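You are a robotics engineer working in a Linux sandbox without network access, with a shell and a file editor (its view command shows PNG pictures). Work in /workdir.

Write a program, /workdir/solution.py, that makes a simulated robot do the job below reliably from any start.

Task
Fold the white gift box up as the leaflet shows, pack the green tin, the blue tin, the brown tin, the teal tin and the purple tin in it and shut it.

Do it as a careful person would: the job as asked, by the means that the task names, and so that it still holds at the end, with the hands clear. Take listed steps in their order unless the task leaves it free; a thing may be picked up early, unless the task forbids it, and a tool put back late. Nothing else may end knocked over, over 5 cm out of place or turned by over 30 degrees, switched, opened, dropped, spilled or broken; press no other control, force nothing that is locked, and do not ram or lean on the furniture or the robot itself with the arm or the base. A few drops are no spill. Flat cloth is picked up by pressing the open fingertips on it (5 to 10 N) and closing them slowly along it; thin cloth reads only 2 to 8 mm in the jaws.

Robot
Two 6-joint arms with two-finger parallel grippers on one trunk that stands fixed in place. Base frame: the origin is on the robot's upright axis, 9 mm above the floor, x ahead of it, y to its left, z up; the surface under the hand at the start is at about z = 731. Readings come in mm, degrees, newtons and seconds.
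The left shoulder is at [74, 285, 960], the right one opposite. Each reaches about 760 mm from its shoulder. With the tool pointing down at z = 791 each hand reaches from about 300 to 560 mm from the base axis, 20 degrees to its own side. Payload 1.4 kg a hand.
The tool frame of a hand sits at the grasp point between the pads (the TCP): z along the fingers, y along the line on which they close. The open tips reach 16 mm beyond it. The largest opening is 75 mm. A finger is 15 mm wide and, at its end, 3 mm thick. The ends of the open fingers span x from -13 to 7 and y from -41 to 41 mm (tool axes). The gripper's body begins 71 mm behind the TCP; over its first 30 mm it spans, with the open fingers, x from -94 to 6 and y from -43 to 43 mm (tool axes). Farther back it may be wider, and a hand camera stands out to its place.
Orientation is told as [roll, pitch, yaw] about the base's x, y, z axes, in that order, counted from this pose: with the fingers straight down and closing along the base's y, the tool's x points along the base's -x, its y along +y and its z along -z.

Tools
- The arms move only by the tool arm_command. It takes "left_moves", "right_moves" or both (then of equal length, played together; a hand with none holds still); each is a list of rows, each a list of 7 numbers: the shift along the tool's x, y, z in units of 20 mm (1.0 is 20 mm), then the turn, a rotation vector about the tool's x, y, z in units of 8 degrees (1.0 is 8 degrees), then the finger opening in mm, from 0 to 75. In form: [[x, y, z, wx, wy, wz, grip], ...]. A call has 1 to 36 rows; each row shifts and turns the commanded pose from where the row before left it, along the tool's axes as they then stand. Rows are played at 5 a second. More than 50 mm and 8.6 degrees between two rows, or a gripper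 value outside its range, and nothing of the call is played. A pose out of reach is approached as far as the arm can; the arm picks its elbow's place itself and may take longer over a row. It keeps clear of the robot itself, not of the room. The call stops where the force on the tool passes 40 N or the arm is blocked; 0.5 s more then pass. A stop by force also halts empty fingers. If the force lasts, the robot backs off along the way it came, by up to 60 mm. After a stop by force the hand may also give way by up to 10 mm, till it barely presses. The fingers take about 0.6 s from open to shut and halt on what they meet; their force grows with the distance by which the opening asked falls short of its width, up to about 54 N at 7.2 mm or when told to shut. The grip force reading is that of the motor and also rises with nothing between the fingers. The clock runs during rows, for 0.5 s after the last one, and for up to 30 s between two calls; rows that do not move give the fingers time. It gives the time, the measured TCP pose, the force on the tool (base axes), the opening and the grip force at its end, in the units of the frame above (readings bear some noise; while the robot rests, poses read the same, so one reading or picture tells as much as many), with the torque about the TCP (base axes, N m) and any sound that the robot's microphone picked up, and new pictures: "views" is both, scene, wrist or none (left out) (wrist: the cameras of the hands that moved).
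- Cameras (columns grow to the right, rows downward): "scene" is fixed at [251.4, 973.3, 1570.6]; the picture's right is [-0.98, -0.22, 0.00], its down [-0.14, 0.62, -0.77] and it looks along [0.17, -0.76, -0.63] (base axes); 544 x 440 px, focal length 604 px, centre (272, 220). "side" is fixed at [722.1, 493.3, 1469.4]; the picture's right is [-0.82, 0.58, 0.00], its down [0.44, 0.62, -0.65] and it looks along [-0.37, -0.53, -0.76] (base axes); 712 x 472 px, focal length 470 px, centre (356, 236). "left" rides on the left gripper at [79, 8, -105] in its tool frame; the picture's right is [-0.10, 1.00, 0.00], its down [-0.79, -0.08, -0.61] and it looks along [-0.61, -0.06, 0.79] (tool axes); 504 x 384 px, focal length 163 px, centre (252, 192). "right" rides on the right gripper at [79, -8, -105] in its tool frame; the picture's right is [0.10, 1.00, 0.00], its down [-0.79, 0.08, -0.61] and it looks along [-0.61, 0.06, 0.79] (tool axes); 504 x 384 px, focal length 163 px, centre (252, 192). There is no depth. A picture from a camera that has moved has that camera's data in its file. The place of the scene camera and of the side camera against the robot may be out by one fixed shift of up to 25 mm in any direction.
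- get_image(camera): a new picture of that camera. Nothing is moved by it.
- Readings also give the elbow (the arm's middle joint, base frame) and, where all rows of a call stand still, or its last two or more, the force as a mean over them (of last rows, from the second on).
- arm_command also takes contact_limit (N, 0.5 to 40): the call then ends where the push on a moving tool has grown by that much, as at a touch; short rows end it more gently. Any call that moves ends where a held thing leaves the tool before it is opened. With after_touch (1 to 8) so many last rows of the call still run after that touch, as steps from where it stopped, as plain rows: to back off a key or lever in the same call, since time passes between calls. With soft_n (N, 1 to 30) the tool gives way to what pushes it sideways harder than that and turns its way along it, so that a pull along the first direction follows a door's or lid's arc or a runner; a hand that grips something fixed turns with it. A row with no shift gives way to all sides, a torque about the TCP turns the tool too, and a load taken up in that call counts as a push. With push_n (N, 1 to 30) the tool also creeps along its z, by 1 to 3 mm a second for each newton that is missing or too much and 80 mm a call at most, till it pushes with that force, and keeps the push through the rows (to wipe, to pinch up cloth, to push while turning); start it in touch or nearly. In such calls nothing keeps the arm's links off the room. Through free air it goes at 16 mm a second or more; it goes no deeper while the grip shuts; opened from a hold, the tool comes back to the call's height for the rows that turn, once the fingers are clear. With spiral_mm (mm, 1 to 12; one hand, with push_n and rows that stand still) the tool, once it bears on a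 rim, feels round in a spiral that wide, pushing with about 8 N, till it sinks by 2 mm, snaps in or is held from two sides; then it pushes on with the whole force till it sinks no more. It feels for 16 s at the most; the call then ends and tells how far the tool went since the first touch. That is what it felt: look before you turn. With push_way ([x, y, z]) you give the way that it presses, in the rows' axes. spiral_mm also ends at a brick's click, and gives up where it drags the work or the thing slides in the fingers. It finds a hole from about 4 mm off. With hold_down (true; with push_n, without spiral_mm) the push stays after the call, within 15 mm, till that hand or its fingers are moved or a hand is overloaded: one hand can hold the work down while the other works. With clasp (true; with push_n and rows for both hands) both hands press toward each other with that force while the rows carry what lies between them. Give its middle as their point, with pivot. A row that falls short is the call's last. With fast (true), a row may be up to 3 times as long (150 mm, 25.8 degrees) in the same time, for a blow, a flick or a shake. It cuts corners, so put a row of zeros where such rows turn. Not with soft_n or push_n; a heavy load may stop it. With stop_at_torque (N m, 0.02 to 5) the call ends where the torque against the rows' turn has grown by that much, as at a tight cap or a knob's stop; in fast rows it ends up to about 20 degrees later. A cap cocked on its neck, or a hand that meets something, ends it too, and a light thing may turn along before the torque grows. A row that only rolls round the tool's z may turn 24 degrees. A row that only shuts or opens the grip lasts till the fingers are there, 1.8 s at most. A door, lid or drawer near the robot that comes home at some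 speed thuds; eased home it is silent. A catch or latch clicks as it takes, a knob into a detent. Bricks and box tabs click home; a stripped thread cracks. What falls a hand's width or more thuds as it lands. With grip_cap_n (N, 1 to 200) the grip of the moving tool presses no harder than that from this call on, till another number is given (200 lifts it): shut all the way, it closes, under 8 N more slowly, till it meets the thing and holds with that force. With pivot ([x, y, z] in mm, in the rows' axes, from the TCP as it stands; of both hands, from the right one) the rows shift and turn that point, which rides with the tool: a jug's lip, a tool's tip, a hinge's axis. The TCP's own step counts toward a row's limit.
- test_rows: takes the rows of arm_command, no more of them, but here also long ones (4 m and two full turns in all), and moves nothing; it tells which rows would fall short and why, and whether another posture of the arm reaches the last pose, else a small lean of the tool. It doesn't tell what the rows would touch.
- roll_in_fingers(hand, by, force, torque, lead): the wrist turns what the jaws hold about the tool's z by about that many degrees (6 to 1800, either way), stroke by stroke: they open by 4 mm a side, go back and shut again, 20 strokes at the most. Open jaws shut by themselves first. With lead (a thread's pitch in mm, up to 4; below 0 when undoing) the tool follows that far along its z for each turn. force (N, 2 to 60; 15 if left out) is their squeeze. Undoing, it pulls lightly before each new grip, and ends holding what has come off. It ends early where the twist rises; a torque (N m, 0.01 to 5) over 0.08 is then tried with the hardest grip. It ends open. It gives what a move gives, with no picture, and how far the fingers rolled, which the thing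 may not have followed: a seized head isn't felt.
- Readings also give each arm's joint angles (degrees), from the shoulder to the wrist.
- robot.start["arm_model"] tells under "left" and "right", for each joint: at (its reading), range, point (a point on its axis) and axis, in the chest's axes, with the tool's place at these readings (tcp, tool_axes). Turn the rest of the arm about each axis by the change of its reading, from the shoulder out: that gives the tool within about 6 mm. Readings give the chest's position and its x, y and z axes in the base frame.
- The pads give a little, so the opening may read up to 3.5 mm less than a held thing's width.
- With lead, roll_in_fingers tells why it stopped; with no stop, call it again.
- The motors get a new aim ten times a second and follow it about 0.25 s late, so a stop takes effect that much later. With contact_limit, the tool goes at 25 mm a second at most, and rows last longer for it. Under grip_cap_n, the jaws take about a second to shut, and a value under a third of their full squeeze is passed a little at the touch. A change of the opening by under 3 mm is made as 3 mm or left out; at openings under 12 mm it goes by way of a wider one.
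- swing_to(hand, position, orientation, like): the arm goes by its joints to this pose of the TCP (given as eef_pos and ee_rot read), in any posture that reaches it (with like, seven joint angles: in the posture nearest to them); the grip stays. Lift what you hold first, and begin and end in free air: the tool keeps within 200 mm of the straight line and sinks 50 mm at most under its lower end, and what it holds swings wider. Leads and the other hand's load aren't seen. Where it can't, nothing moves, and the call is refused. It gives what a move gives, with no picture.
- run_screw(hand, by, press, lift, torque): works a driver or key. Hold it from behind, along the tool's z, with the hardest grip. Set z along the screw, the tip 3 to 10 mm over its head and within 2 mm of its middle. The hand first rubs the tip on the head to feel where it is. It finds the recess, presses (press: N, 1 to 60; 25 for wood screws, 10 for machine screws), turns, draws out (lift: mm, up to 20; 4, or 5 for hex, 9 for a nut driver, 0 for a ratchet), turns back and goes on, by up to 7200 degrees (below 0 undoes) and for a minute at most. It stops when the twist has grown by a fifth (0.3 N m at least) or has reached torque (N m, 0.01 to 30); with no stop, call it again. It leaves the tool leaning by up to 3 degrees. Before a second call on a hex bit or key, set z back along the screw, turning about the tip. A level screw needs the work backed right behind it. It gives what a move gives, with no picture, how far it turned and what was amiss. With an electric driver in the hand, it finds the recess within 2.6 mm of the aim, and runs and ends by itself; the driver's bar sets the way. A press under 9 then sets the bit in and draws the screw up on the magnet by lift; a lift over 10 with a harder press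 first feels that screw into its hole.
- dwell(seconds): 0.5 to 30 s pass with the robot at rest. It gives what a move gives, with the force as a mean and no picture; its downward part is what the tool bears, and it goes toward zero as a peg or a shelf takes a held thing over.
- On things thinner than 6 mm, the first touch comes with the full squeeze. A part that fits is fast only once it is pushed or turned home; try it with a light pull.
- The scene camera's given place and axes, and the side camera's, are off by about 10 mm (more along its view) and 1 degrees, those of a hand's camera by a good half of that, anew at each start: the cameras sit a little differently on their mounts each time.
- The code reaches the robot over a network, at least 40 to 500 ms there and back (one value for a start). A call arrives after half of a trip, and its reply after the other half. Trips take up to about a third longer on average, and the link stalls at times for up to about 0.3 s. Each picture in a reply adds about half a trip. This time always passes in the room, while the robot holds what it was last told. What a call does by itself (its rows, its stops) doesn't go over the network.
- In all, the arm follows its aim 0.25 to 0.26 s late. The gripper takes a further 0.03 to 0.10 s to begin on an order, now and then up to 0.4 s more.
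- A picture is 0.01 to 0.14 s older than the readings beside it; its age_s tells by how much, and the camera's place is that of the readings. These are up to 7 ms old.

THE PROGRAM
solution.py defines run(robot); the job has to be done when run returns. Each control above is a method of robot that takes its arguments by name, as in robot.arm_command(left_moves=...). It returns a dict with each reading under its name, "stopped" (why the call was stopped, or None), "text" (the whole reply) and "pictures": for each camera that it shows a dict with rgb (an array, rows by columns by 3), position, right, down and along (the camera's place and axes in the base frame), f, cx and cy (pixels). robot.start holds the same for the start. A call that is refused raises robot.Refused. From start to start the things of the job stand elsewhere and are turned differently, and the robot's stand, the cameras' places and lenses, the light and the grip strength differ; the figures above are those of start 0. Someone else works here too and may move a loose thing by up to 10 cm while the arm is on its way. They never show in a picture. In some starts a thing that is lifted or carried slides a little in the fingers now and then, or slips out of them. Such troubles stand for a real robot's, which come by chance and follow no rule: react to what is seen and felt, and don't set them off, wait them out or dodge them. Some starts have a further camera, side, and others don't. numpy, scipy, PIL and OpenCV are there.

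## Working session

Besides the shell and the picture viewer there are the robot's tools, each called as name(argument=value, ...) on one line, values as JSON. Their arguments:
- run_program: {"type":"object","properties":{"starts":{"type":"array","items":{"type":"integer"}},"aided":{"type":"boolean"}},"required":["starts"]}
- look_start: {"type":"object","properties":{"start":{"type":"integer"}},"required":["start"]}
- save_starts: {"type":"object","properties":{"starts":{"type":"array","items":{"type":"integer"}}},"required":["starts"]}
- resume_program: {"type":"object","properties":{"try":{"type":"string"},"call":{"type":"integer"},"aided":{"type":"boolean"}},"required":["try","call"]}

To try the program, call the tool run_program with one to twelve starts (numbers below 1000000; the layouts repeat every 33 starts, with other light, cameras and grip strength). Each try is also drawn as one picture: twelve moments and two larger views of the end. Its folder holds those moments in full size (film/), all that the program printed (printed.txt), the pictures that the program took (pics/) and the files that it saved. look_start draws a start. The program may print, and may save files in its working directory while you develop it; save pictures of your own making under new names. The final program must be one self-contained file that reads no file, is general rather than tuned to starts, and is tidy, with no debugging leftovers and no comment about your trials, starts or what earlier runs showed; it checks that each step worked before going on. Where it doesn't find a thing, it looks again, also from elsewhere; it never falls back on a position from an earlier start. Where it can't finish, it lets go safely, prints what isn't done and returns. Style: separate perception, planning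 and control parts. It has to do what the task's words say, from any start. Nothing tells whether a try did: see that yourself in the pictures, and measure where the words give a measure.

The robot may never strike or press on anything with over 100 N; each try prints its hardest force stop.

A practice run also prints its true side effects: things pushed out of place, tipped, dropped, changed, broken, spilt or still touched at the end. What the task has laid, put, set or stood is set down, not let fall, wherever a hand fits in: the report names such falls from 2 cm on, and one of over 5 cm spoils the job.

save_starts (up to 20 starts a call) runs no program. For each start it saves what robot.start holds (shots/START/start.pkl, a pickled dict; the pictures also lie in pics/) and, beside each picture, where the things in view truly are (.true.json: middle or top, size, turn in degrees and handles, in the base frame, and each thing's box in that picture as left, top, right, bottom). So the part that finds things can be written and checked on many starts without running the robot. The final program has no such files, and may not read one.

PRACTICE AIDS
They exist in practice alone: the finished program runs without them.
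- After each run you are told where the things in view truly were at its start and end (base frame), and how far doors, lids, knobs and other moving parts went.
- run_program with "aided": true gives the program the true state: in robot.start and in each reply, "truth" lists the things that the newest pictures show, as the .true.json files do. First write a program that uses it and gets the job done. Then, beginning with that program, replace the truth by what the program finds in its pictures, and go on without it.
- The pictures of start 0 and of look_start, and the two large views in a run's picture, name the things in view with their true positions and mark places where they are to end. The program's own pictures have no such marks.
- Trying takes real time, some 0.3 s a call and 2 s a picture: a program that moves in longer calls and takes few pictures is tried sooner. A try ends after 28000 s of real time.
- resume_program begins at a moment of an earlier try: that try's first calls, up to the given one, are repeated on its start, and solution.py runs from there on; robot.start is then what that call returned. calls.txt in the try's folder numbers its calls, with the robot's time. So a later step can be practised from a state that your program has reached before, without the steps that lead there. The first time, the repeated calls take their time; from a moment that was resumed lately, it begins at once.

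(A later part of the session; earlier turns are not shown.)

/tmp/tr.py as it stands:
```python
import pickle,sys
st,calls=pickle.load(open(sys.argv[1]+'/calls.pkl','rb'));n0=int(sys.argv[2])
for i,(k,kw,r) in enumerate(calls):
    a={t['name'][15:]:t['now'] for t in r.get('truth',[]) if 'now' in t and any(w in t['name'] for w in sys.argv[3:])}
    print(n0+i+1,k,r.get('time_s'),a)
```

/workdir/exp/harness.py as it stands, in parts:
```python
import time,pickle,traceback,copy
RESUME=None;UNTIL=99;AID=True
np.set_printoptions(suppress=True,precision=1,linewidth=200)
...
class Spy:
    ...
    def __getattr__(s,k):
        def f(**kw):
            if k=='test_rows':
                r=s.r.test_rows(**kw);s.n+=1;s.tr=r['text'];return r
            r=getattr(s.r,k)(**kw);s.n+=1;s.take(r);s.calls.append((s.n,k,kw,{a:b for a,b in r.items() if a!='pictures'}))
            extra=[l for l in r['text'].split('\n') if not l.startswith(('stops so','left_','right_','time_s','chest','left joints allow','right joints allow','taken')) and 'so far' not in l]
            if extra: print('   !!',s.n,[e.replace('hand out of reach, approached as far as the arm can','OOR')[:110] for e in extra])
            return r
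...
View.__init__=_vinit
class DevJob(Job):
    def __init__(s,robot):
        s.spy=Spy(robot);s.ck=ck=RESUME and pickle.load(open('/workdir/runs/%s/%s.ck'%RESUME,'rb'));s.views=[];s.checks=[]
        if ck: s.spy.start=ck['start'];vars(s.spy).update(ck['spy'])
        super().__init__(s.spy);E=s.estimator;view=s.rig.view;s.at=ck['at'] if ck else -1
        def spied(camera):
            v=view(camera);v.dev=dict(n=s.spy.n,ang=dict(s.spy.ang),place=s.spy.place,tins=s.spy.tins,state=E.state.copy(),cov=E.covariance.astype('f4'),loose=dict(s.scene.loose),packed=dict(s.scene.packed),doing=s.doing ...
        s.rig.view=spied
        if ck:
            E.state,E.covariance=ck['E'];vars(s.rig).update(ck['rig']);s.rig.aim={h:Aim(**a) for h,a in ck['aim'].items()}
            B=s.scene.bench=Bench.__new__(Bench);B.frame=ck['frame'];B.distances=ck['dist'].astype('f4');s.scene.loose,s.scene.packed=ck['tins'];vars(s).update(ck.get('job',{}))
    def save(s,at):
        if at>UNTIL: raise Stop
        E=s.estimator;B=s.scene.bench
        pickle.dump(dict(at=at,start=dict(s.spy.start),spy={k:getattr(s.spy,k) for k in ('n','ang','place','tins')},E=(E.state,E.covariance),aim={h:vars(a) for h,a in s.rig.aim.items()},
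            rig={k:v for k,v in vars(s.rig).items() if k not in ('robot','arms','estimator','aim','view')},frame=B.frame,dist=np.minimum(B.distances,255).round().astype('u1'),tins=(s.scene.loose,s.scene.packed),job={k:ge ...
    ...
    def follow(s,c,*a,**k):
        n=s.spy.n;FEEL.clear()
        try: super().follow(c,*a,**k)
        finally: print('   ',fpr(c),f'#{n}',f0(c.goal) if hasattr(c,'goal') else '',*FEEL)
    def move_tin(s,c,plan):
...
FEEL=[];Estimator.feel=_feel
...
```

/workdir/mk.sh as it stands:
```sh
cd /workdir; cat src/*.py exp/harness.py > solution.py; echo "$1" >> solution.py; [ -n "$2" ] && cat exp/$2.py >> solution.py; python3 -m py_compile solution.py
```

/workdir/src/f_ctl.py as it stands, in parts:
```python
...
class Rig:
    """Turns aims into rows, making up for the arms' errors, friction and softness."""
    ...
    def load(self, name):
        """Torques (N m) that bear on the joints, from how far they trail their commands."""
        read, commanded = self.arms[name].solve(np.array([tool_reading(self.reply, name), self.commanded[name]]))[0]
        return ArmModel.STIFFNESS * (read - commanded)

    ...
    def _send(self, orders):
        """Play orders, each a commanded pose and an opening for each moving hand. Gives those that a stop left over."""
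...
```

```bash
cd /workdir && sed -n 1,260p src/e_strokes.py
```

```text
# Strokes. Each function gives the options for the working hand and, where the box has to be
# held, for the other one. Card keeps only two thirds of a bend, so folds are overbent and held.

SET_TIME, SIDE_PUSH, SIDE_PLACES = 10, 6.5, (-60, -30, 0, 30, 60)
OPPOSITE = {"side+": "side-", "side-": "side+"}


def press_marks(point, spot, gap, force, clear_of=({},)):
    """Come down on a point and bear on it while the creases take these angles."""
    down = Mark(point, spot, gap, stride=5)
    return ([down.but(point=down.point + 18 * EZ, stride=15), down]
            + ending([down.but(force=-load * EZ) for load in (3, 6)], "feel" if point[2] == CARD else None)
            + [down.but(force=-load * EZ) for load in np.linspace(6, force, 4)[1:]]
            + [down.but(force=-force * EZ, angles=angles) for angles in clear_of])


def holds(points, gap, force, touching, clear_of=({},), facings=range(-120, 141, 20), cost=lambda x, y: 0.0):
    """Ways to pin a flat panel to the bench with the fingertips."""
    poses = attitudes(facings, (0, 20, 34, 42), (0,) if gap else (-25, -12, 0, 12, 25),
                      lambda _, pitch, roll: (np.hypot(pitch, 1.3 * roll) / 45) ** 4 + pitch / 300)
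    return [Option(press_marks((x, y, CARD), (5 if gap else 2, 0, FINGER_END), gap, force, clear_of), poses, touching,
                   cost(x, y), y=y, away=(0, 0, 72)) for x, y in points]


def tray_holds(force, clear_of=({},), cost=lambda x, y: 0.0):
    return holds(product((-45, 0, 45), (-45, -20, 10, 35)), 0, force, ["floor"], clear_of, range(-90, 121, 30), cost)


def out_of_line(choice, helper):
    return (abs(choice.y - helper.y) / 80) ** 3


def pad_options(script, axis, **details):
    """Strokes for the pad of the outer finger, with the jaws lying across a crease."""
    options = []
    for way in (1, -1):
        poses = attitudes(azimuth(way * axis) + vec(0, -9, 9), (0, 15, 30, 42), [-6 * way],
                          lambda facing, pitch, _: (pitch / 80) ** 2 + abs(facing - azimuth(way * axis)) / 15)
        side = np.sign(poses[0][0][:, 1] @ np.cross(EZ, axis))
        options.append(Option(script(side), poses, script=partial(script, side), **details))
    return options


def landing(at):
    """Come down beside an edge and feel for the bench; `at` gives the mark for a height and a downward force."""
    return ([at(12, 0).but(stride=15, then="settle"), at(5, 0), at(0, 0), at(0, 3), at(0, 6).but(then="feel"), at(0, 3)])


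def edge_lift(pivot, axis, length, push, top, side, skew=0.0):
    """Press a pad against an edge that lies flat and raise it by friction, which leaves a crease
    bent a little: enough for a finger to get under its panel afterwards."""
    def at(radius, angle, inward=0.0, upward=0.0, above=0.0):
        out, up = turn(axis, angle) @ np.cross(EZ, axis), turn(axis, angle) @ EZ
        return Mark(pivot + radius * out + above * EZ, finger_spot(side, 70, 6), 70,
                    inward * (skew / 245 * EY - out) + upward * up)

    angles = np.r_[1, np.linspace(3, top, int(length * np.radians(top) / 12) + 4)]
    return (landing(lambda above, down: at(length + 14, 0, 0, -down, above))
            + [at(length + 6, 0, 1, -3), at(length, 0, push / 2, -3)]
            + [at(length, 0, push, -down) for down in (3, 3, 3, 2.5, 2, 1.5, 1, 0.5, 0, 0)]
            + ending([at(length, angle, push, 200 / length * min(1, angle / 12)) for angle in angles], SET_TIME)
            + [at(length, angle, 0.7 * push) for angle in angles[:1:-2]]
            + [at(length + 14, 3), at(length + 14, 3, above=60)])


def side_mark(name, y, side, skew, angle, force=0.0, out=0.0, above=0.0, down=0.0):
    """The outer finger's pad against a side wall."""
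    panel = PANELS[name]
    outward = np.cross(EZ, panel.axis)
    lap, gap = np.interp(angle, (30, 80), (9, 13)), np.interp(angle, (30, 90), (65, 25))
    edge = turn(panel.axis, angle) @ ((43.5 - lap * (angle >= 90)) * outward - 1.5 * EZ) - lap * (angle < 90) * EZ
    point = np.maximum(panel.hinge + y * EY + edge, (-1e3, -1e3, 0)) + out * outward + above * EZ
    return Mark(point, finger_spot(side, gap, 6), gap, angles={name: angle},
                force=force * (turn(panel.axis, max(angle, 75)) @ EZ + skew / 200 * EY) - down * EZ)


def pinch_lift(name, y, *_):
    """Pinch a side wall that stands and lift the floor by it about the opposite crease."""
    panel = PANELS[name]

    def at(tilt, gap=CARD, above=0.0):
        foot = panel.hinge * (-1, 1, 1) + turn(panel.axis, tilt) @ (panel.hinge * (2, 0, 0))
        return Mark(foot + (0, y, 24 + above), (4, 0, FINGER_END), gap, min(1, tilt / 12) * turn(panel.axis, tilt) @ EZ,
                    shut=gap == CARD, angles={name: 84})

    tilts = np.linspace(0, 50, 9)
    return ([at(0, 60).but(then="settle")] + [at(0, gap) for gap in (40, 25, 15, 8)] + ending([at(0)] * 3, "gripped")
            + ending([at(tilt) for tilt in tilts], SET_TIME) + [at(tilt) for tilt in tilts[::-1]]
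            + [at(0, 70)] * 2 + [at(0, 70, 50)])


def loosen_side(name, angles):
    """Pin a side wall and tilt the rest of the blank up about its crease."""
    panel, opposite = PANELS[name], OPPOSITE[name]
    options = [option for y in SIDE_PLACES for option in pad_options(
        partial(pinch_lift, opposite, y) if angles[opposite] > 40 else
        partial(edge_lift, vec(panel.hinge[0], y, 0), -panel.axis, 226.5, 8.5, 43), -panel.axis, y=y)]
    return options, holds([(np.sign(panel.hinge[0]) * 110, y) for y in SIDE_PLACES], 20, 20, PANELS,
                          facings=(-120, -90, -60, -30, 30, 60, 90, 120), cost=lambda x, y: (y / 150) ** 2), out_of_line


def raise_side(name, angles):
    """Sweep a side wall in over the floor as far as it goes. One that has been bent before yields more easily at first."""
    first, goal = angles[name], 145

    def push(angle):
        share = np.interp(first, (20, 50), (1, 0.3)) + (angle - first) / (0.5 * first + 13)
        return SIDE_PUSH * min(1, share) + 1.5 * (angle > 125)

    def script(y, side, skew=0.0):
        at = partial(side_mark, name, y, side, skew)
        down = 1.5 * (at(first).point[2] < 2)
        return (landing(partial(at, first, 0, 14))[:6 if down else 3]
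                + [at(first, push(first) * share, down=down) for share in (0.15, 0.5, 1)]
                + ending([at(angle, push(angle)) for angle in np.linspace(first, goal, 13)[1:]], 2 * SET_TIME)
                + [at(angle, SIDE_PUSH * max(0, 1 - k / 5)) for k, angle in enumerate(np.linspace(goal, 72, 8))]
                + [at(72, above=45)])

    options = [option for y in SIDE_PLACES for option in pad_options(partial(script, y), PANELS[name].axis, y=y)]
    low = angles[OPPOSITE[name]] < 30
    points = product(-np.sign(PANELS[name].hinge[0]) * (vec(78) if low else vec(62, 48)), SIDE_PLACES)
    return options, holds(points, 20, 20, ["floor"] + [OPPOSITE[name]] * int(low), [{name: 90}],
                          (-120, -90, -60, -40, 40, 60, 90, 120)), out_of_line


def fold_ear(name, angles, goal=135):
    """Push an ear round with the shut fingertips."""
    panel, first = PANELS[name], max(angles[name], 0)
    across, along = np.sign(panel.hinge[:2])

    def at(angle, force=0.0, out=0.0, above=0.0):
        frame = panel_frames({**angles, name: angle})[name]
        point, face = apply(frame, panel.hinge + 39 * np.cross(EZ, panel.axis) - 1.5 * EZ), frame[:3, 2]
        point[2] = np.interp(angle, (20, 70), (10, 20)) + above
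        return Mark(point - out * face, TIPS, 0, force * face, angles={name: angle}, against=face)

    marks = ([at(first, out=12).but(stride=15)] + ending([at(angle, 1) for angle in np.linspace(first, goal, 12)], 8)
             + [at(angle) for angle in np.linspace(goal, 65, 6)] + [at(65, above=55)])
    turns, costs = attitudes(along * np.arange(15, 136, 15), (15, 0, -15, -30),
                             cost=lambda facing, pitch, _: (pitch / 50) ** 2 + ((abs(facing) - 90) / 100) ** 2)
    poses = np.concatenate([turn(EY, across * lean) @ turns for lean in (0, 15)]), np.r_[costs + 0.3, costs]
    return [Option(marks, poses)], holds(product((-40, 0), (-160, -115, 0, 115, 160)), 60, 16,
                                         ["floor", "front", "rim", "inner", "back", "lid"],
                                         cost=lambda x, y: abs(y + 115 * along) / 600 + abs(x) / 400)


def floor_holds():
    return holds([(0, y) for y in (15, 30, 45, 60)], 40, 22, ["floor", "back", "lid"])


def loosen_front(_):
    return pad_options(partial(edge_lift, vec(0, -HALF_DEPTH, 0), -EX, 90.5, 6, 45), -EX), floor_holds()


def hem_mark(x, side, front, rim, inner, force=(0, 0), gap=0.0, lean=25, shift=(0, 0), **more):
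    """The inner fingertip on the outside of the inner wall, near the end of a tab."""
    angles = dict(front=front, rim=rim, inner=inner)
    point = apply(panel_frames(angles)["inner"], (x, -179, 0)) + (0, *shift)
    return Mark(point, finger_spot(side, gap + CARD, 4), gap, (0, *force), swing=turn(EX, lean), angles=angles, stride=8, **more)


def hem_options(script):
    return [Option(script(partial(hem_mark, x, side)), attitudes([facing], (0, 10, 20, 32), cost=lambda _, pitch, __: (pitch / 60) ** 2),
                   hover=110) for x in (-50, 50) for facing, side in ((0, 1), (180, -1))], floor_holds()


def raise_front(angles):
    """Scoop the loosened front wall up, stand it against the ears and bend its top in."""
    def script(at):
        def behind(front, out=3, force=(2.5, 0)):
            mark = at(front, angles["rim"], angles["inner"], force, shift=(-out, -6 * cos(front) - 3))
            return mark.but(point=np.maximum(mark.point, (-1e3, -1e3, 1.5)), stride=15)

        outside = behind(angles["front"], 28)
        return (landing(lambda above, down: outside.but(point=outside.point * (1, 1, 0) + above * EZ, force=-down * EZ))
                + [behind(angles["front"], out, (0, 0)) for out in (28, 28, 14, 3)]
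                + [behind(front) for front in np.linspace(angles["front"] + 10, 80, 6)]
                + ending([at(91, rim, 10, (6 * cos(rim + 25), -6 * sin(rim + 25))) for rim in (15, 25, 35, 45, 52)], SET_TIME)
                + [at(80, 50, 6, (1, -2)), at(62, 40, 3), at(54, 37, 3, shift=(-15, 0)), at(54, 37, 3, shift=(-15, 35))])

    return hem_options(script)


def roll_front(angles):
    """Roll the wall's top and the inner wall over the ears, clasp the two walls and draw the tabs down into their slots.
    The wall is kept short of upright till its top holds the ears down, or it would push them under the inner wall."""
    first = vec(angles["front"], angles["rim"], angles["inner"])

    def script(at):
        def clasp(height, gap, down=0.0):
            return at(90, 90, 90, (1, -down), gap, 0).but(point=vec(at(0, 0, 0).point[0], gap - HALF_DEPTH, height), stride=5)

        bent = np.maximum(first, (80, 58, 10))
        marks = [at(*first, shift=(-14, 3)).but(then="settle")]
        marks += [at(*first + share * (bent - first), share * vec(1.2, -4.5), 30 * share) for share in np.linspace(0, 1, 5)]
        marks += [at(83, 75, 13, (0, -7), 48), at(85, 88, 14, (-0.5, -8), 60).but(then=1), at(90, 88, 14, (1.5, -8), 60)]
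        marks += [at(90, 85, inner, (1.5, -down), gap, lean) for inner, down, gap, lean in
                  ((25, 10, 54, 20), (35, 11, 48, 14), (45, 11, 43, 8), (55, 9, 39, 3))]
        marks += [clasp(14, gap, down) for gap, down in ((36, 6), (36, 4), (29, 2), (23, 1), (18, 1), (13, 1), (9, 1), (9, 1))]
        marks += ending([clasp(12, 9, down) for down in np.linspace(3, 24, 8)], SET_TIME)
        return marks + [clasp(12, 9, down) for down in (16, 8, 2)] + [clasp(12, 9).but(gap=36), clasp(100, 9).but(gap=36, stride=20)]

    return hem_options(script)


def press_rim(_):
    """Press the top of the front wall down, with the fingertips lying across it, till the tabs click into the floor."""
    turns, costs = attitudes((-120, -105, -90, -75, -60, 60, 75, 90, 105, 120), [0], cost=lambda facing, *_: cos(facing) ** 2)
    poses = np.concatenate([turn(EY, -lean) @ turns for lean in (0, 12, 24)]), np.r_[costs, costs + 0.3, costs + 0.9]

    def script(x):
        def at(height, force=0.0):
            return Mark((x, -91.5, height), TIPS, 0, force * vec(0, 0.04, -1), stride=4 if height < 50 else 20)

        return ([at(62).but(then="settle")] + ending([at(47, force) for force in np.arange(0, 30.1, 1.5)], 3)
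                + [at(47, force) for force in (24, 18, 12, 6, 0)] + [at(100)])

    return [Option(script(x), poses, hover=90) for x in (-50, 0, 50)],


def loosen_lid(_):
    script = partial(edge_lift, vec(0, HALF_DEPTH, 0), EX, 261.5, 3.5, 42)
    return pad_options(script, EX), tray_holds(25, cost=lambda x, y: ((y - 40) / 120) ** 2 + (x / 120) ** 2)


def raise_back(angles):
    """Scoop the flap up, pinch it and pull the back wall upright by the lid."""
    b0, l0 = angles["back"], angles["lid"]

    def script(x, side):
        def at(back, lid, gap, pull=0.0, lean=45.0, lap=28, aside=0):
            edge = apply(panel_frames(dict(back=back, lid=lid))["lid"], (x, 358, 0))
            chord = unit(edge - (x, HALF_DEPTH, 0))
            return Mark(edge, finger_spot(side, gap - 2 * aside, 2, FINGER_END - lap), gap,
                        pull * chord + (not aside) * np.cross(EX, chord), swing=turn(EX, -lean),
                        angles=dict(back=back, lid=lid), shut=gap == CARD, stride=15)

        b1, l1 = max(13, b0), max(32, l0)
        lean = 90 - b1 - l1
        marks = [at(b0, l0, 60, 0, lean, -35, 22), at(b0, l0, 60, 0, lean, aside=8)]
        marks += [at(*row, 0, lean) for row in (*np.linspace((b0, l0, 60), (b1, l1, 40), 4),
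                                                *np.linspace((b1, l1, 30), (b1, l1, 4), 4))]
        marks += ending([at(b1, l1, CARD, 0, lean)] * 2, "gripped")
        pulled = [(b1 + 1, 31, 2), (b1 + 3, 30, 3)] + [(back, 28, 4) for back in np.linspace(b1 + 7, 92, 14)]
        marks += ending([at(back, lid, CARD, pull, 90 - lid - back * 8 / 9) for back, lid, pull in pulled], SET_TIME)
        marks += [at(back, lid, CARD, 0, 90 - back - lid) for back, lid in np.linspace((85, 28), (45, 21), 7)]
        return marks + [at(45, 21, 30, 0, 24, lap, 13) for lap in (28, -25)]

    options = [Option(script(x, side), attitudes([facing], (0, 15, 25, 32, 40)), cost=abs(x) / 100)
               for x in (-35, 0, 35) for facing, side in ((0, 1), (180, -1))]
    return options, tray_holds(28, [dict(back=90, lid=33)], lambda x, y: ((y - 40) / 80) ** 2)


def twist_marks(name, angles, point, first, goal, rise, torque, way_in, ignoring=None):
    """Pinch a panel of the lid and turn it about its crease, while the lid comes up by `rise` degrees."""
    def at(angle, risen=0.0, gap=CARD, out=0.0, lag=0.0, twisting=0.0):
        bent = {"back": angles["back"] + 0.4 * risen, "lid": angles["lid"] + 0.6 * risen, name: angle - lag}
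        axes = panel_frames({**bent, name: angle})[name][:3, :3]
```

```bash
cd /workdir && sed -n 1,110p src/e_tsteps.py; cat src/d_seec.py | sed -n 1,50p; cat tr.py ts.py
```

```text
# The order of the folds, and where the box and the tins have to be for them.

class Step:
    """One fold: its strokes, the angles that it should leave (the first must reach `least`), the angles to try
    when reading them, a place (x, y, yaw) of the box that suits the arms, and the steps that prepare for it."""

    def __init__(self, label, strokes, leaves, least, scans, suits, *needs):
        self.label, self.strokes, self.leaves, self.least = label, strokes, leaves, least
        self.scans, self.suits, self.needs, self.clicks = scans, suits, needs, 0

    def done(self, angles, clicks):
        return angles[next(iter(self.leaves))] >= self.least and clicks >= self.clicks


def scan(name, first, last, step=2):
    return [{name: angle} for angle in np.arange(first, last, step)]


def lid_scan(backs, lids):
    return [dict(back=back, lid=slope - back) for back in backs for slope in np.arange(0, 186, 1.5)
            if lids[0] <= slope - back <= lids[1]]


def folding_steps():
    tray, lid, wings, last = (400, 70, 8), (400, 130, 5), (400, 20, 42), (400, 30, 0)
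    ears = ("front ear+", "front ear-", "back ear+", "back ear-")
    standing, locked = lid_scan(range(0, 71, 5), (0, 45)), {name: 90 for name in (*OPPOSITE, *ears[:2])}
    fronts = [dict(front=front, rim=rim, inner=inner) for front, rim, inner in
              [(90, 82, 98), *product(range(0, 76, 5), (0, 25, 50), (0, 35, 70))]]
    steps = []

    def add(*details):
        steps.append(Step(*details))
        return steps[-1]

    def add_side(name, loosening):
        return add(f"raising {name}", partial(raise_side, name), {name: 80}, 73, [scan(name, 0, 100)], tray, loosening)

    first = add("loosening side+", partial(loosen_side, "side+"), {"side+": 12, "side-": 1}, 6,
                [scan("side+", 0, 40), scan("side-", 0, 60)], tray)
    second = add("loosening side-", partial(loosen_side, "side-"), {"side-": 12, "side+": 60}, 6,
                 [scan("side+", 0, 90), scan("side-", 0, 40)], tray, add_side("side+", first))
    add_side("side+", first)
    add_side("side-", second)
    for name in ears:
        add(f"folding {name}", partial(fold_ear, name), {name: 82}, 55, [scan(name, -12, 120, 3)], tray)
    loosening = add("loosening the front wall", loosen_front, {"front": 10}, 5, [scan("front", 0, 30, 1)], tray)
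    raising = add("raising the front wall", raise_front, dict(front=54, rim=35, inner=3), 38, [fronts], tray, loosening)
    rolling = add("rolling the front wall over", roll_front, {**fronts[0], **locked}, 82, [fronts], tray, raising)
    add("pressing the tabs home", press_rim, {**fronts[0], **locked}, 82, [fronts], tray, rolling).clicks = 2
    loosening = add("loosening the lid", loosen_lid, {"lid": 10}, 4, [scan("lid", 0, 30, 1)], lid)
    raising = add("raising the back wall", raise_back, {"back": 42, "lid": 20}, 22, [standing], lid, loosening)
    for name in ("wing+", "wing-"):
        add(f"folding {name}", partial(fold_wing, name), {name: 93, "back": 40, "lid": 16}, 87,
            [standing, scan(name, -12, 130, 3), standing], wings, raising)
    add("folding the flap", fold_flap, {"flap": 80, "back": 38, "lid": 14}, 68,
        [standing, scan("flap", -12, 125, 3), standing], last)
    add("shutting the lid", shut_lid, {"back": 88, "lid": 92}, 82,
        [lid_scan(range(28, 90, 5), (10, 94))], last, *steps[-3:])
    return steps


def plan_step(planner, step):
    """The strokes of the working hand and of the helping one, if any, and their cost."""
    lid = apply(planner.box, np.vstack([PANELS["wing-"].outline, PANELS["flap"].outline]))
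    if planner.angles["back"] < 20 and lid[:, 0].min() < Planner.TRUNK[0][1][0] + 10:
        raise OutOfReach("the lid lies under the robot's chest")
    options, *helping = step.strokes(planner.angles)
    return planner.best_pair(options, *helping) if helping else planner.best_alone(options)


def step_cost(planner, step):
    with suppress(OutOfReach):
        return plan_step(planner, step)[2]
    return 14.0


def box_body(edges, angles):
    """Points all over the box, in its own axes."""
    frames = panel_frames(angles)
    rims = [apply(frame, edges.points[edges.panel == index][::4]) for index, frame in enumerate(frames.values())]
    return np.vstack(rims + [apply(frames[name], PANELS[name].outline.mean(0) + square_grid(50, 50)) for name in ("floor", "lid")])


def placed(places, points):
    """Points of the box at each of several places (x, y, z, yaw)."""
    ahead, left = heading(places[:, 3:]), heading(places[:, 3:] + 90)
    return places[:, None, :3] + points[:, :1] * ahead + points[:, 1:2] * left + points[:, 2:] * EZ


def better_place(scene, steps):
    """A place of the box where these steps can be made, above all the first. Gives its pose,
    the tins that are in the way, and the points that they have to keep clear of."""
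    estimator, bench, colours = scene.estimator, scene.bench, list(scene.loose)
    here, angles = estimator.part("place"), estimator.angles()
    places = here + np.array(list(product(range(-180, 181, 20), range(-300, 301, 25), [0], range(-72, 73, 8))))
    unsuited = (((places[:, [0, 1, 3]] - steps[0].suits) / (60, 110, 17)) ** 2).sum(1)
    places, unsuited = places[unsuited < 9], unsuited[unsuited < 9]
    body = box_body(estimator.edges, angles)
    fingers = vec(0, -205 if angles["front"] < 45 else -135, 0) + np.outer((-45, 0, 45), EX)

    def gaps(at, points):
        points = placed(at, points)
        room = np.minimum(bench.room(points), block_distance(points, *Planner.TRUNK[0]) - 10).min(1)
        return np.column_stack([room] + [np.linalg.norm(points - scene.loose[colour], axis=-1).min(1) - TIN_RADIUS
                                         for colour in colours])

    shares = np.linspace(0, 1, 7)


class Scene:
    """What is known of the box, the tins and the bench, kept up to date from pictures."""

    def __init__(self, estimator):
        self.estimator, self.bench, self.surveyed = estimator, None, []
        self.loose, self.packed, self.setbacks = {}, {}, []

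    def tins(self, without=()):
        """Where the tins' feet are, in base axes."""
        packed = {colour: apply(self.estimator.box(), spot) for colour, spot in self.packed.items()}
        return [place for colour, place in {**self.loose, **packed}.items() if colour not in without]

    def find_blank(self, views):
        """Search the whole bench for the flat blank; says whether it was there."""
        estimator = self.estimator
        estimator.reset(estimator.blocks["place"], (400, 100, 740, 0), (1, 1, 10, 1))
        score, slide = max((estimator.search(view, 290, 180) for view in views), key=lambda found: found[0])
        estimator.expect_shift(30, 6, estimator.box() @ slide)
        return score > 0.14

    def survey(self, views):
        """Take in pictures of the flat blank, and draw up the bench and the tins from all so far."""
        estimator = self.estimator
        for view in sorted(views, key=lambda view: -estimator.search(view, 72, 12)[0]):
            if view.name in HANDS:
                estimator.see_fingers(view)
            score, slide = estimator.search(view, 72, 12)
            if score > 0.06 and estimator.see_box(view, slide) > 0.6:
                self.surveyed.append(view)
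        self.loose = find_tins(estimator, self.surveyed, TIN_HUES, self._everywhere())
        self.bench = Bench(estimator, self.surveyed, self.loose.values())

    def follow_box(self, view, without=()):
        """Take in a picture of the box, which may have been moved; gives the share of edges that fit."""
        estimator = self.estimator
        estimator.clutter = tin_spheres(self.tins())
        estimator.expect_shift(1.5, 0.7)
        here, (there, slide) = estimator.search(view, 0, 0, without)[0], estimator.search(view, 120, 45, without)
        if there > max(0.25, here + 0.12):
            estimator.expect_shift(25, 6, estimator.box() @ slide)
        return estimator.see_box(view, without=without)

    def read_angles(self, views, trials):
        """Take the trial that pictures already followed bear out best."""
        scores = sum(self.estimator.rate_angles(view, trials) for view in views)
        for name, angle in trials[scores.argmax()].items():
            self.estimator.expect_angle(name, angle, 3)

exec(open('/workdir/dev.py').read())
h=open('/workdir/exp/harness.py').read();exec(h[:h.index('class Spy')])
d=sorted(glob.glob(f'/workdir/runs/{sys.argv[1]}*'))[0];C=pickle.load(open(d+'/calls.pkl','rb'));a,b=map(int,sys.argv[2:4]);ang={};shown={};B=np.eye(4);bt=''
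for n,k,kw,r in C:
    for t in r.get('truth',[]):
        if t['name']=='white gift box': B=pose(turn(EZ,t['yaw']),[*t['centre'][:2],t['foot_top_z'][0]]) if t['tilt']<3 else B;bt=f0([*t['centre'],t['yaw'],t['tilt']])
        elif 'now' in t and t['name'][15:] in TN: ang[TN[t['name'][15:]]]=t['now']
    ch={k:v for k,v in ang.items() if abs(v-shown.get(k,0))>1.5};shown.update(ch)
    if a<=n<=b and k!='get_image':
        print(n,k[:3],len(kw.get('left_moves') or kw.get('right_moves') or []),*[f"{x[0]}{f0(apply(inverse(B)@tool_reading(r,x),TIPS))}F{f0(B[:3,:3].T@r[x+'_contact_force'])}g{r[x+'_finger_gap']:.0f}" for x in HANDS if x+'_moves' in kw],bt,*[f'{k}={v:.0f}' for k,v in ch.items()])
import pickle,sys,glob
h=open('/workdir/exp/harness.py').read();exec(h[h.index('TN='):h.index('def f0')])
C=pickle.load(open(sorted(glob.glob(f'/workdir/runs/{sys.argv[1]}*'))[0]+'/calls.pkl','rb'));a,b=map(int,sys.argv[2:4])
for name in sys.argv[4:]:
    last=-9;o=[]
    for n,k,kw,r in C:
        for t in r.get('truth',[]):
            if a<=n<=b and TN.get(t['name'][15:])==name and abs(t['now']-last)>.9: last=t['now'];o.append(f"{n}:{last:.0f}")
    print(name,*o)
```

```bash
cd /workdir && python3 tr.py 081_start1 300 324; python3 tr.py 081_start1 372 390; for s in 4 14 17; do echo "== $s"; grep -v '^ *\.$' runs/081_start$s/printed.txt | cut -c1-170 | grep -v '!!' | sed -n '/^9 /,$p' | head -24; done; cat src/f_ctl.py
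```

```text
301 arm 17 r[6 -166 78]F[2 0 2]g70 [390 76 733 1 0]
304 arm 6 l[1 57 -2]F[1 -0 22]g40 r[9 -164 15]F[-3 -1 1]g70 [390 75 733 1 0]
306 arm 1 r[10 -164 15]F[2 1 -1]g70 [390 75 733 1 0]
308 arm 1 r[9 -162 15]F[0 0 0]g70 [390 75 733 1 0]
310 arm 4 l[1 57 -2]F[2 -0 22]g40 r[9 -164 4]F[-3 -0 8]g70 [390 75 733 1 0]
312 arm 23 l[2 54 -1]F[1 2 22]g40 r[9 -87 72]F[-4 -2 0]g70 [390 76 733 1 0]
313 dwe 0 [390 76 733 1 0]
315 arm 8 l[1 57 -2]F[3 -1 23]g40 r[8 -165 68]F[-1 -1 -2]g70 [390 76 733 1 0]
318 arm 19 r[-65 -450 235]F[2 -1 -1]g75 [390 76 733 1 0]
320 arm 9 l[3 54 72]F[-1 -0 -1]g40 [390 76 733 1 0]
322 arm 21 l[-36 333 242]F[0 -1 -0]g75 [390 76 733 1 0]
374 arm 6 l[5 59 -1]F[-0 1 20]g40 r[9 -163 12]F[-1 -0 2]g70 [390 77 733 1 0]
376 arm 4 l[4 59 -1]F[1 -0 22]g40 r[9 -164 1]F[-1 1 7]g70 [390 77 733 1 0]
378 arm 23 l[4 56 -1]F[1 2 22]g40 r[8 -120 63]F[-6 -9 1]g70 [390 77 733 1 0] inner=11 rim=12 front=32
379 dwe 0 [390 77 733 1 0]
381 arm 7 l[3 58 -1]F[1 -1 23]g40 r[9 -163 65]F[-2 -0 -2]g70 [390 77 733 1 0] inner=1 rim=0 front=14
384 arm 18 r[-65 -449 235]F[4 -2 2]g75 [390 77 733 1 0]
386 arm 9 l[6 57 74]F[-1 0 -1]g40 [390 77 733 1 0]
388 arm 21 l[-35 334 244]F[0 0 -0]g75 [390 77 733 1 0]
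== 4
9 loosening the front wall #356
    l[0 60](40,-0,0) #359  0.4
    r[0 -201](-0,15,6) #366  -0.9
  check #388 box[390 29 746 14] err[10 -4 -3 -1] front=-0/0
    l[0 60](40,-0,0) #391  0.8
    r[0 -201](-0,-0,6) #398  -0.4
  check #422 box[389 29 746 14] err[9 -4 -3 -1] front=11/13
10 raising the front wall #422
    l[0 60](40,-0,0) #425  0.4
    r[50 -206](0,10,25) #432  -0.7
  check #454 box[389 30 746 14] err[9 -3 -3 -1] front=51/54 rim=-3/19 inner=32/2
11 rolling the front wall over #454
    l[0 60](40,-0,0) #457  0.3
    r[-50 -151](-0,10,0) #464 
rolling the front wall over: stopped in row 25 (right hand): the force on the tool passed its limit at 41 N (the readings are from after the stop); the commanded pose is 
  check #487 box[377 56 746 10] err[9 -4 -3 -1] side+=76/77 side-=82/79 front ear+=85/84 front ear-=80/80 front=59/55 rim=0/35 inner=35/1
    l[0 60](40,-0,0) #490  0.0
    r[50 -131](-0,20,0) #497 
rolling the front wall over: stopped in row 25 (right hand): the force on the tool passed its limit at 41 N (the readings are from after the stop); the commanded pose is 
  check #522 box[369 70 745 10] err[9 -5 -4 -1] side+=76/77 side-=82/84 front ear+=85/84 front ear-=80/83 front=49/56 rim=48/36 inner=32/41
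    l[0 60](40,-0,0) #525  0.5
    r[-50 -126](-0,-0,0) #532 
  check #559 box[370 72 746 10] err[10 -3 -3 -1] side+=75/75 side-=72/69 front ear+=89/84 front ear-=81/79 front=37/36 rim=25/27 inner=36/35
    l[0 45](-0,-0,0) #562  0.6
== 14
9 loosening the front wall #276
    l[0 60](40,-0,0) #279  0.3
    r[0 -201](-0,15,6) #286  -1.3
  check #312 box[367 58 732 8] err[-4 -0 -3 -0] front=10/12
10 raising the front wall #312
    l[0 45](-0,-0,0) #315  0.2
    r[-50 -206](0,10,25) #322  -0.3
  check #346 box[367 58 732 8] err[-4 0 -3 -0] side-=80/73 front=52/55 rim=-1/22 inner=33/2
11 rolling the front wall over #346
    l[0 60](40,-0,0) #349  -0.0
    r[-50 -148](-0,-0,0) #356 
  check #383 box[364 57 732 8] err[-7 -1 -3 -0] side+=75/75 side-=82/82 front ear+=88/82 front ear-=86/82 front=53/56 rim=50/44 inner=35/2
    l[0 60](40,-0,0) #386  0.4
    r[50 -128](-0,20,0) #393 
  check #420 box[364 56 733 8] err[-6 -2 -2 -0] side+=79/77 side-=82/82 front ear+=95/82 front ear-=90/90 front=51/57 rim=47/40 inner=64/64
    l[0 60](40,-0,0) #423  -0.0
    r[50 -106](-0,-0,0) #430 
  check #457 box[364 57 733 8] err[-6 -1 -2 -0] side+=76/75 side-=83/82 front ear+=88/82 front ear-=86/81 front=41/45 rim=49/42 inner=69/65
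    l[0 60](40,-0,0) #460  0.2
    r[-50 -113](-0,-0,0) #467 
  check #490 box[364 57 733 8] err[-6 -1 -2 0] side+=77/77 side-=82/82 front ear+=94/83 front ear-=89/82 front=51/56 rim=46/41 inner=65/64
    l[0 60](40,-0,0) #493  0.4
    r[50 -106](-0,32,0) #500 
  check #523 box[363 57 733 8] err[-7 -1 -2 -1] side+=79/77 side-=82/82 front ear+=94/82 front ear-=90/82 front=51/57 rim=46/41 inner=65/64
== 17
9 loosening the front wall #248
    l[0 60](40,-0,0) #253  0.5
    r[0 -201](-0,15,6) #260  -0.4
  check #284 box[408 8 744 2] err[7 2 -4 1] front=1/0
    l[0 60](40,-0,0) #289  0.8
    r[0 -201](-0,42,6) #296  -0.8
  check #318 box[408 9 743 2] err[7 3 -5 1] front=20/19
10 raising the front wall #318
    l[0 60](40,-0,0) #323  0.4
    r[-50 -203](-0,-0,25) #330  0.5
  check #358 box[406 11 743 2] err[5 4 -5 -0] front=51/55 rim=-1/23 inner=34/2
11 rolling the front wall over #358
rolling the front wall over: left hand would fall short: row 26, 27, 28, 29, 30, 31, 32, 33, 34, 35, 36 (row 26: the arm can't take that pose from this posture; short by 
Not done from rolling the front wall over on: left hand would fall short: row 8, 9, 10, 11, 12, 13, 24, 25, 26, 27, 28, 29 (row 8: the arm can't take that pose from this 
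END 842s cpu 99s calls 360 views 89 left hand would fall short: row 8, 9, 10, 11, 12, 

# ---------------------------------------------------------------------------
# Control
# ---------------------------------------------------------------------------

class Rig:
    """Turns aims into rows, making up for the arms' errors, friction and softness."""

    def __init__(self, robot):
        self.robot, self.reply, self.clicks = robot, robot.start, 0
        self.arms = {name: ArmModel(name, robot.start) for name in HANDS}
        self.estimator = Estimator(self.arms)
        self.commanded = {name: tool_reading(self.reply, name) for name in HANDS}
        self.lag = {name: np.zeros(6) for name in HANDS}
        self.trim = {name: np.zeros(6) for name in HANDS}
        self.aim = {name: Aim(self.tool(name), self.gap(name)) for name in HANDS}
        self.wanted = {name: self.joints(name) for name in HANDS}

    def load(self, name):
        """Torques (N m) that bear on the joints, from how far they trail their commands."""
        read, commanded = self.arms[name].solve(np.array([tool_reading(self.reply, name), self.commanded[name]]))[0]
        return ArmModel.STIFFNESS * (read - commanded)

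    def joints(self, name):
        return self.arms[name].solve(tool_reading(self.reply, name))[0] + ArmModel.FLEX * self.load(name)

    def tool(self, name):
        return self.estimator.tool(name, self.joints(name))

    def gap(self, name):
        return self.reply[name + "_finger_gap"]

    def force(self, name):
        """The force on the fingertips that best explains the load on the joints."""
        arm, weights = self.arms[name], 1 / (ArmModel.FRICTION * ArmModel.STIFFNESS)
        rates = arm.levers(self.joints(name))[0]
        return np.linalg.lstsq(rates * weights[:, None], self.load(name) * weights, rcond=None)[0]

    def view(self, camera):
        pictures = self.reply.get("pictures") or {}
        if camera not in pictures:
            pictures = self.robot.get_image(camera=camera)["pictures"]
        return View(camera, pictures[camera], {name: self.joints(name) for name in HANDS},
                    {name: self.gap(name) for name in HANDS})

    def _command_for(self, name, aim):
        arm, joints = self.arms[name], self.estimator.readings_for(name, aim.tool)
        travel = joints - self.wanted[name]
        self.wanted[name] = joints
        self.lag[name] = np.clip(self.lag[name] + travel / 0.3, -1, 1)
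        self.trim[name] *= np.exp(-np.abs(travel).max() / 10)
        return arm.chain(joints + arm.FRICTION * self.lag[name] + self.trim[name]
                         + arm.give(joints, aim.force, aim.torque))[0]

    def _send(self, orders):
        """Play orders, each a commanded pose and an opening for each moving hand. Gives those that a stop left over."""
        moves, poses, before = {}, dict(self.commanded), {name: self.joints(name) for name in orders[0]}
        for order in orders:
            for name, (there, gap) in order.items():
                here, poses[name] = poses[name], there
                row = [*apply(inverse(here), there[:3, 3]) / 20, *rotation_between(here, there) / 8, gap]
                moves.setdefault(name + "_moves", []).append([float(value) for value in row])
        verdict = self.robot.test_rows(**moves)["text"]
        if "would fall short" in verdict:
            raise self._broken_off(verdict)
        self.reply, self.commanded = self.robot.arm_command(**moves), poses
        self.clicks += self.reply["text"].count("click")
        for name, joints in before.items():
            self.estimator.arm_moved(name, np.abs(self.joints(name) - joints).max())
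        if not self.reply["stopped"]:
            return []
        idle = {name: (self.commanded[name], self.aim[name].opening()) for name in HANDS}
        self.commanded = {name: tool_reading(self.reply, name) for name in HANDS}
        row = re.search(r"row (\d+)", self.reply["stopped"])
        return [{**idle, **order} for order in orders[min(int(row[1]) if row else 36, len(orders)) - 1:]]

    def _broken_off(self, reason):
        """Take the hands' present state as their aims."""
        self.aim = {name: Aim(self.tool(name), self.gap(name), self.force(name), shut=self.gap(name) < CARD)
                    for name in HANDS}
        self.trim = {name: np.zeros(6) for name in HANDS}
        return Trouble(reason)

    @staticmethod
    def _eased(poses, order, millimetres):
        """Orders that lead from these poses to an order in small enough steps."""
        count = max(steps_between(poses[name], goal, millimetres, 8.4) for name, (goal, _) in order.items())
        return [{name: (blend(poses[name], goal, k / count), gap) for name, (goal, gap) in order.items()}
                for k in range(1, count + 1)]

    def play(self, paths, holding=False):
        """Lead each hand through its aims. Card that slides between the fingers is reported
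        as a lost load, which only counts when `holding`."""
        orders, poses = [], dict(self.commanded)
        for leg in range(max(map(len, paths.values()))):
            ends = {name: path[min(leg, len(path) - 1)] for name, path in paths.items()}
            count = max(max(steps_between(self.aim[name].tool, end.tool, end.stride, 7.5),
                            int(np.ceil(abs(end.gap - self.aim[name].gap) / end.stride))) for name, end in ends.items())
            for k in range(1, count + 1):
                aims = {name: self.aim[name].toward(end, k / count) for name, end in ends.items()}
                order = {name: (self._command_for(name, aim), aim.opening()) for name, aim in aims.items()}
                orders += self._eased(poses, order, 48)
                poses.update({name: goal for name, (goal, _) in order.items()})
            self.aim.update(ends)
        stops = 0
        while orders:
            rest, orders = self._send(orders[:36]), orders[36:]
            if rest:
                stops += 1
                if holding or stops > 6 or "held thing" not in self.reply["stopped"]:
                    raise self._broken_off(self.reply["stopped"])
                orders = self._eased(self.commanded, rest[0], 20) + [{**rest[0], **order} for order in rest[1:] + orders]

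    def wait(self, seconds):
        self.reply = self.robot.dwell(seconds=seconds)

    def miss(self, name):
        return apply(self.aim[name].tool, (0, 0, FINGER_END)) - apply(self.tool(name), (0, 0, FINGER_END))

    def settle(self, name, tolerance=1.5, tries=3):
        """Take out what friction has left between a free hand and its aim."""
        for _ in range(tries):
            if np.linalg.norm(self.miss(name)) < tolerance:
                return
            self.trim[name] += 0.7 * np.clip(self.wanted[name] - self.joints(name), -2, 2)
            self.play({name: [self.aim[name]]})
```

```bash
cd /workdir && python3 - <<'E'
s=open('exp/harness.py').read()
s=s.replace("s.spy=Spy(robot);s.ck=ck=RESUME and pickle.load(open('/workdir/runs/%s/%s.ck'%RESUME,'rb'));","s.spy=Spy(robot);s.ck=ck=RESUME and pick_ck(robot.start);")
s=s.replace("class DevJob(Job):","""def pick_ck(st):
    cks=[pickle.load(open('/workdir/runs/%s/%s.ck'%r,'rb')) for r in (RESUME if isinstance(RESUME,list) else [RESUME])]
    return min(cks,key=lambda c:abs(c['rig']['reply']['time_s']-st['time_s'])/20+sum(np.abs(np.subtract(c['rig']['reply'][k],st[k])).sum() for k in ('left_eef_pos','right_eef_pos')))
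CH=36;_send=Rig._send
def _chunked(s,orders):
    for i in range(0,len(orders),CH):
        rest=_send(s,orders[i:i+CH])
        if rest: return rest+orders[i+CH:]
    return []
Rig._send=_chunked
FINE=0
class DevJob(Job):""")
s=s.replace("""        n=s.spy.n;FEEL.clear()
        try: super().follow(c,*a,**k)
        finally: print(""","""        global CH
        n=s.spy.n;FEEL.clear();CH=FINE if FINE and 'helper' in k else 36
        try: super().follow(c,*a,**k)
        finally: CH=36;print(""")
s=s.replace("        if at>UNTIL: raise Stop","        if at>UNTIL or STEPS and at>=s.at+STEPS: raise Stop")
s=s.replace("RESUME=None;UNTIL=99;AID=True","RESUME=None;UNTIL=99;AID=True;STEPS=0;CHECKS=999")
s=s.replace("""        return r
    def follow(""","""        s.checks.append(1)
        if len(s.checks)>=CHECKS: raise Stop
        return r
    def follow(""")
open('exp/harness.py','w').write(s)
E
./mk.sh "RESUME=[('081_start1',9),('081_start1',11),('081_start2',11)];FINE=2;CHECKS=1"; cat src/b_arm.py | sed -n 1,75p; sed -n 1,75p src/e_plan.py
```

```text
# ---------------------------------------------------------------------------
# Robot model
# ---------------------------------------------------------------------------

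FINGER_END = 17.7
TIPS = (-1, 0, FINGER_END)
OPEN = 75.0


def other_hand(hand):
    return HANDS[hand == "left"]


def finger_spot(side, gap, x=0.0, z=FINGER_END):
    """A point on the pad of the finger on the tool's +y (1) or -y (-1) side."""
    return vec(x, side * gap / 2, z)


class ArmModel:
    """Closed-form kinematics and a hull of spheres for one arm."""

    JOINTS = [0, 1, 3, 4, 5, 6]
    STIFFNESS = np.radians([80, 80, 80, 10, 10, 10])
    FLEX = vec(0.18, 0.035, 0.06, 0.35, 0.45, 0.4)
    FRICTION = vec(0.15, 0.36, 0.24, 0.22, 0.2, 0.16)
    FINGER_HULL = np.array([
        (1, 1, 10, 5), (0, 2, 1, 7), (-1, 3, -12, 8), (-15, 3, -12, 7), (-1, 6, -27, 9),
        (-16, 6, -27, 9), (-30, 5, -27, 8), (-3, 9, -44, 12), (-24, 9, -44, 12), (-46, 8, -44, 11),
        (-4, 11, -60, 14), (-30, 11, -60, 14), (-55, 11, -58, 13), (-76, 10, -58, 18)], float)
    BODY_HULL = np.array(
        [(x, y, -76, 19) for x in (-12, -45, -78) for y in (-30, 0, 30)]
        + [(-44, 0, z, 32) for z in (-100, -125, -150, -175)] + [(-82, 0, -98, 18)], float)

    def __init__(self, name, start):
        model = start["arm_model"][name]
        at = np.array(model["at"])[self.JOINTS]
        points = np.array(model["point"])[self.JOINTS] + start["chest position"]
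        axes = np.array(model["axis"])[self.JOINTS]
        tool = pose(Rotation.from_matrix(np.array(model["tool_axes"]).T).as_matrix(),
                    np.add(model["tcp"], start["chest position"]))
        self.limits = np.array(model["range"])[self.JOINTS]
        self.mirror = np.sign(axes[0, 2])
        self.base = vec(*points[0, :2], points[1, 2])
        out = heading(self.mirror * at[0])
        forearm = points[3] - points[2]
        wrist = points[5] + axes[5] * ((points[4] - points[5]) @ axes[5])
        self.shoulder = (points[1] - self.base) @ out
        self.upper = np.linalg.norm(points[2] - points[1])
        self.fore = np.linalg.norm(forearm)
        self.crank = at[1] + at[2] - np.degrees(np.arctan2(forearm @ out, forearm[2]))
        self.link = np.linalg.norm(wrist - points[3])
        self.wrist = apply(inverse(tool), wrist)
        self.camera = inverse(tool_reading(start, name)) @ camera_pose(start["pictures"][name])

    @staticmethod
    def _pitched(out, degrees):
        a = np.radians(degrees)[..., None]
        return np.sin(a) * out + np.cos(a) * EZ

    def _plane(self, q1):
        a = np.radians(self.mirror * q1)
        return (np.stack([np.cos(a), np.sin(a), 0 * a], -1), np.stack([-np.sin(a), np.cos(a), 0 * a], -1))

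    def chain(self, q):
        """Tool pose, and a point on and the direction of each joint's axis."""
        q = np.asarray(q, float)
        out, across = self._plane(q[..., 0])
        pitch = q[..., 1:4].sum(-1)
        shoulder = self.base + self.shoulder * out
        elbow = shoulder + self.upper * self._pitched(out, q[..., 1])
        knuckle = elbow + self.fore * self._pitched(out, q[..., 1] + q[..., 2] - self.crank)
        along, back = self._pitched(out, pitch), self._pitched(out, pitch + 90)
        wrist = knuckle + self.link * along
        swing = np.radians(self.mirror * (q[..., 4] - 90))[..., None]


# ---------------------------------------------------------------------------
# Planning
# ---------------------------------------------------------------------------

class Trouble(Exception):
    """A step can't be carried out."""


class OutOfReach(Trouble):
    """There is no room or reach for a step as things stand."""


class Aim:
    """Where a tool truly is to be, its opening, and the force (N) and torque (N m) that its fingertips exert."""

    def __init__(self, tool, gap, force=(0, 0, 0), torque=(0, 0, 0), shut=False, stride=30):
        self.tool, self.gap, self.force, self.torque = tool, gap, vec(*force), vec(*torque)
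        self.shut, self.stride = shut, stride

    def opening(self):
        return 0.0 if self.shut else np.clip(self.gap, 0, OPEN)

    def toward(self, other, share):
        return Aim(blend(self.tool, other.tool, share), self.gap + share * (other.gap - self.gap),
                   self.force + share * (other.force - self.force), self.torque + share * (other.torque - self.torque),
                   other.shut, other.stride)

    def placed(self, frame):
        return Aim(frame @ self.tool, self.gap, frame[:3, :3] @ self.force, frame[:3, :3] @ self.torque,
                   self.shut, self.stride)


class Mark:
    """One moment of a stroke, in box axes: a spot of the hand lies on a point, the hand is swung
    from the attitude that the planner picks for the stroke, and some creases have new angles.
    `carry` is how far the box has been moved by then, `stride` the longest step on the way there,
    and `then` what follows: so many seconds of rest, "settle", "feel" or "gripped"."""

    SHUT_TIPS = np.array([(x, side * y, z) for side in (1, -1)
                          for x, y, z in ((5.7, 2, FINGER_END), (-8, 2, FINGER_END), (6.5, 4.5, 0), (-20, 4.5, 0))])

    def __init__(self, point, spot, gap, force=(0, 0, 0), **more):
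        self.point, self.spot, self.gap, self.force = vec(*point), vec(*spot), gap, vec(*force)
        self.swing, self.carry, self.torque, self.angles = np.eye(3), np.eye(4), np.zeros(3), {}
        self.shut, self.against, self.stride, self.then, self.support = False, None, 30, None, True
        vars(self).update(more)

    def but(self, **changes):
        return Mark(**{**vars(self), **changes})

    def tools(self, attitudes):
        tools = np.zeros(attitudes.shape[:-2] + (4, 4))
        tools[..., :3, :3] = self.swing @ attitudes
        tools[..., :3, 3] = self.point - tools[..., :3, :3] @ self.spot
        tools[..., 3, 3] = 1
        if self.against is not None:
            bulge = (self.against @ tools[..., :3, :3] @ (self.SHUT_TIPS - self.spot).T).max(-1)
            tools[..., :3, 3] -= bulge[..., None] * self.against
        return self.carry @ tools

    def aim(self, attitude):
        return Aim(self.tools(attitude), self.gap, self.force, self.torque, self.shut, self.stride)


def ending(marks, then):
    return marks[:-1] + [marks[-1].but(then=then)]


class Option:
    """One way to make a stroke: its marks, the attitudes to choose from (with what each costs),
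    and the panels that the fingers may come close to. It begins at least at the height `hover`,
    and its key marks are the ones checked for room."""
```

resume_program(try="081_start1", call=292, aided=true)

```text
start 1: the program ran to its end; ended at 717 s after 70 calls; force stops 0; side effects: none; picture: runs/082_start1/film.png
truly, at the start (base frame, mm): white gift box middle [359.0, 98.0, 733.0], turned -25.0 degrees; tin middle [361.0, -276.0, 744.0], turned -158.0 degrees; white gift box inside top [360.0, 100.0, 734.0], turned -25.0 degrees; tin middle [504.0, -196.0, 744.0], turned -7.0 degrees; tin middle [434.0, -183.0, 744.0], turned 6.0 degrees; tin middle [253.0, -122.0, 744.0], turned -104.0 degrees; tin middle [656.0, -226.0, 744.0], turned -135.0 degrees; white gift box front wall middle [309.0, -8.0, 733.0], turned to -0.0 degrees (shut 90.0, open 0.0); white gift box left front ear middle [206.0, 38.0, 733.0], turned to -0.0 degrees (shut 90.0, open 0.0); white gift box wall top middle [298.0, -31.0, 733.0], turned to 0.0 degrees (shut 90.0, open 0.0); white gift box inner wall middle [287.0, -53.0, 733.0], turned to 0.0 degrees (shut 90.0, open 0.0); white gift box left side middle [257.0, 147.0, 733.0], turned to 0.0 degrees (shut 90.0, open 0.0); white gift box right front ear middle [410.0, -59.0, 733.0], turned to 0.0 degrees (shut 90.0, open 0.0); white gift box right side middle [462.0, 50.0, 733.0], turned to 0.0 degrees (shut 90.0, open 0.0); white gift box back wall middle [410.0, 205.0, 733.0], turned to 0.0 degrees (shut 90.0, open 0.0); white gift box left back ear middle [308.0, 253.0, 733.0], turned to 0.0 degrees (shut 90.0, open 0.0)
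truly, at the end (base frame, mm): white gift box middle [390.0, 76.0, 733.0], turned 1.0 degrees; tin middle [361.0, -276.0, 744.0], turned -158.0 degrees; white gift box inside top [390.0, 77.0, 734.0], turned 1.0 degrees; tin middle [504.0, -196.0, 744.0], turned -7.0 degrees; tin middle [434.0, -183.0, 744.0], turned 6.0 degrees; tin middle [253.0, -122.0, 744.0], turned -104.0 degrees; tin middle [656.0, -226.0, 744.0], turned -135.0 degrees; white gift box lid flap middle [385.0, 415.0, 733.0], turned to 0.1 degrees (shut 90.0, open 0.0); driftwood stick middle [391.0, -461.0, 740.0], turned -91.0 degrees; driftwood stick middle [271.0, -465.0, 740.0], turned -96.0 degrees; driftwood stick middle [330.0, -483.0, 740.0], turned -95.0 degrees; new spool middle [396.0, 525.0, 751.0], turned 177.0 degrees; white gift box lid middle [387.0, 307.0, 733.0], turned to -0.9 degrees (shut 90.0, open 0.0); white gift box left lid wing middle [283.0, 308.0, 733.0], turned to 1.4 degrees (shut 90.0, open 0.0); drag knob middle [296.0, 530.0, 741.0], turned -93.0 degrees; driftwood stick middle [449.0, -499.0, 740.0], turned -99.0 degrees
truly, parts that move: white gift box front wall turns from 90 (shut) to 0 (open) degrees: -0 at the start, -0.1 to 10.4 on the way, 0.3 at the end; white gift box left front ear turns from 90 (shut) to 0 (open) degrees: -0 at the start, -1 to 139.4 on the way, 82.5 at the end; white gift box wall top turns from 90 (shut) to 0 (open) degrees: 0 at the start, -0.3 to 8 on the way, -0.3 at the end; white gift box inner wall turns from 90 (shut) to 0 (open) degrees: 0 at the start, -0.1 to 7 on the way, -0.1 at the end; white gift box left side turns from 90 (shut) to 0 (open) degrees: 0 at the start, 0 to 137 on the way, 78.4 at the end; white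 gift box right front ear turns from 90 (shut) to 0 (open) degrees: 0 at the start, -5.3 to 137 on the way, 81 at the end; white gift box right side turns from 90 (shut) to 0 (open) degrees: 0 at the start, 0 to 136.9 on the way, 73.5 at the end; white gift box back wall turns from 90 (shut) to 0 (open) degrees: 0 at the start, 0 to 16.2 on the way, 0.7 at the end
                                                                                                                                                                                                                                                                                                                                                                                                                                                                                                                                                                                                                                                                                                                                                                                                                                                                                                                                                                                                                                                                                                                                                                                                                                                                                                                                                                                                                                                                                                                                                                                                                                                                                                                                                                                                                                                                                                                                                                                                                                                                                                                 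                                                                                                                                                                                                                                                                                                                                                                                                                                                                                 .
```

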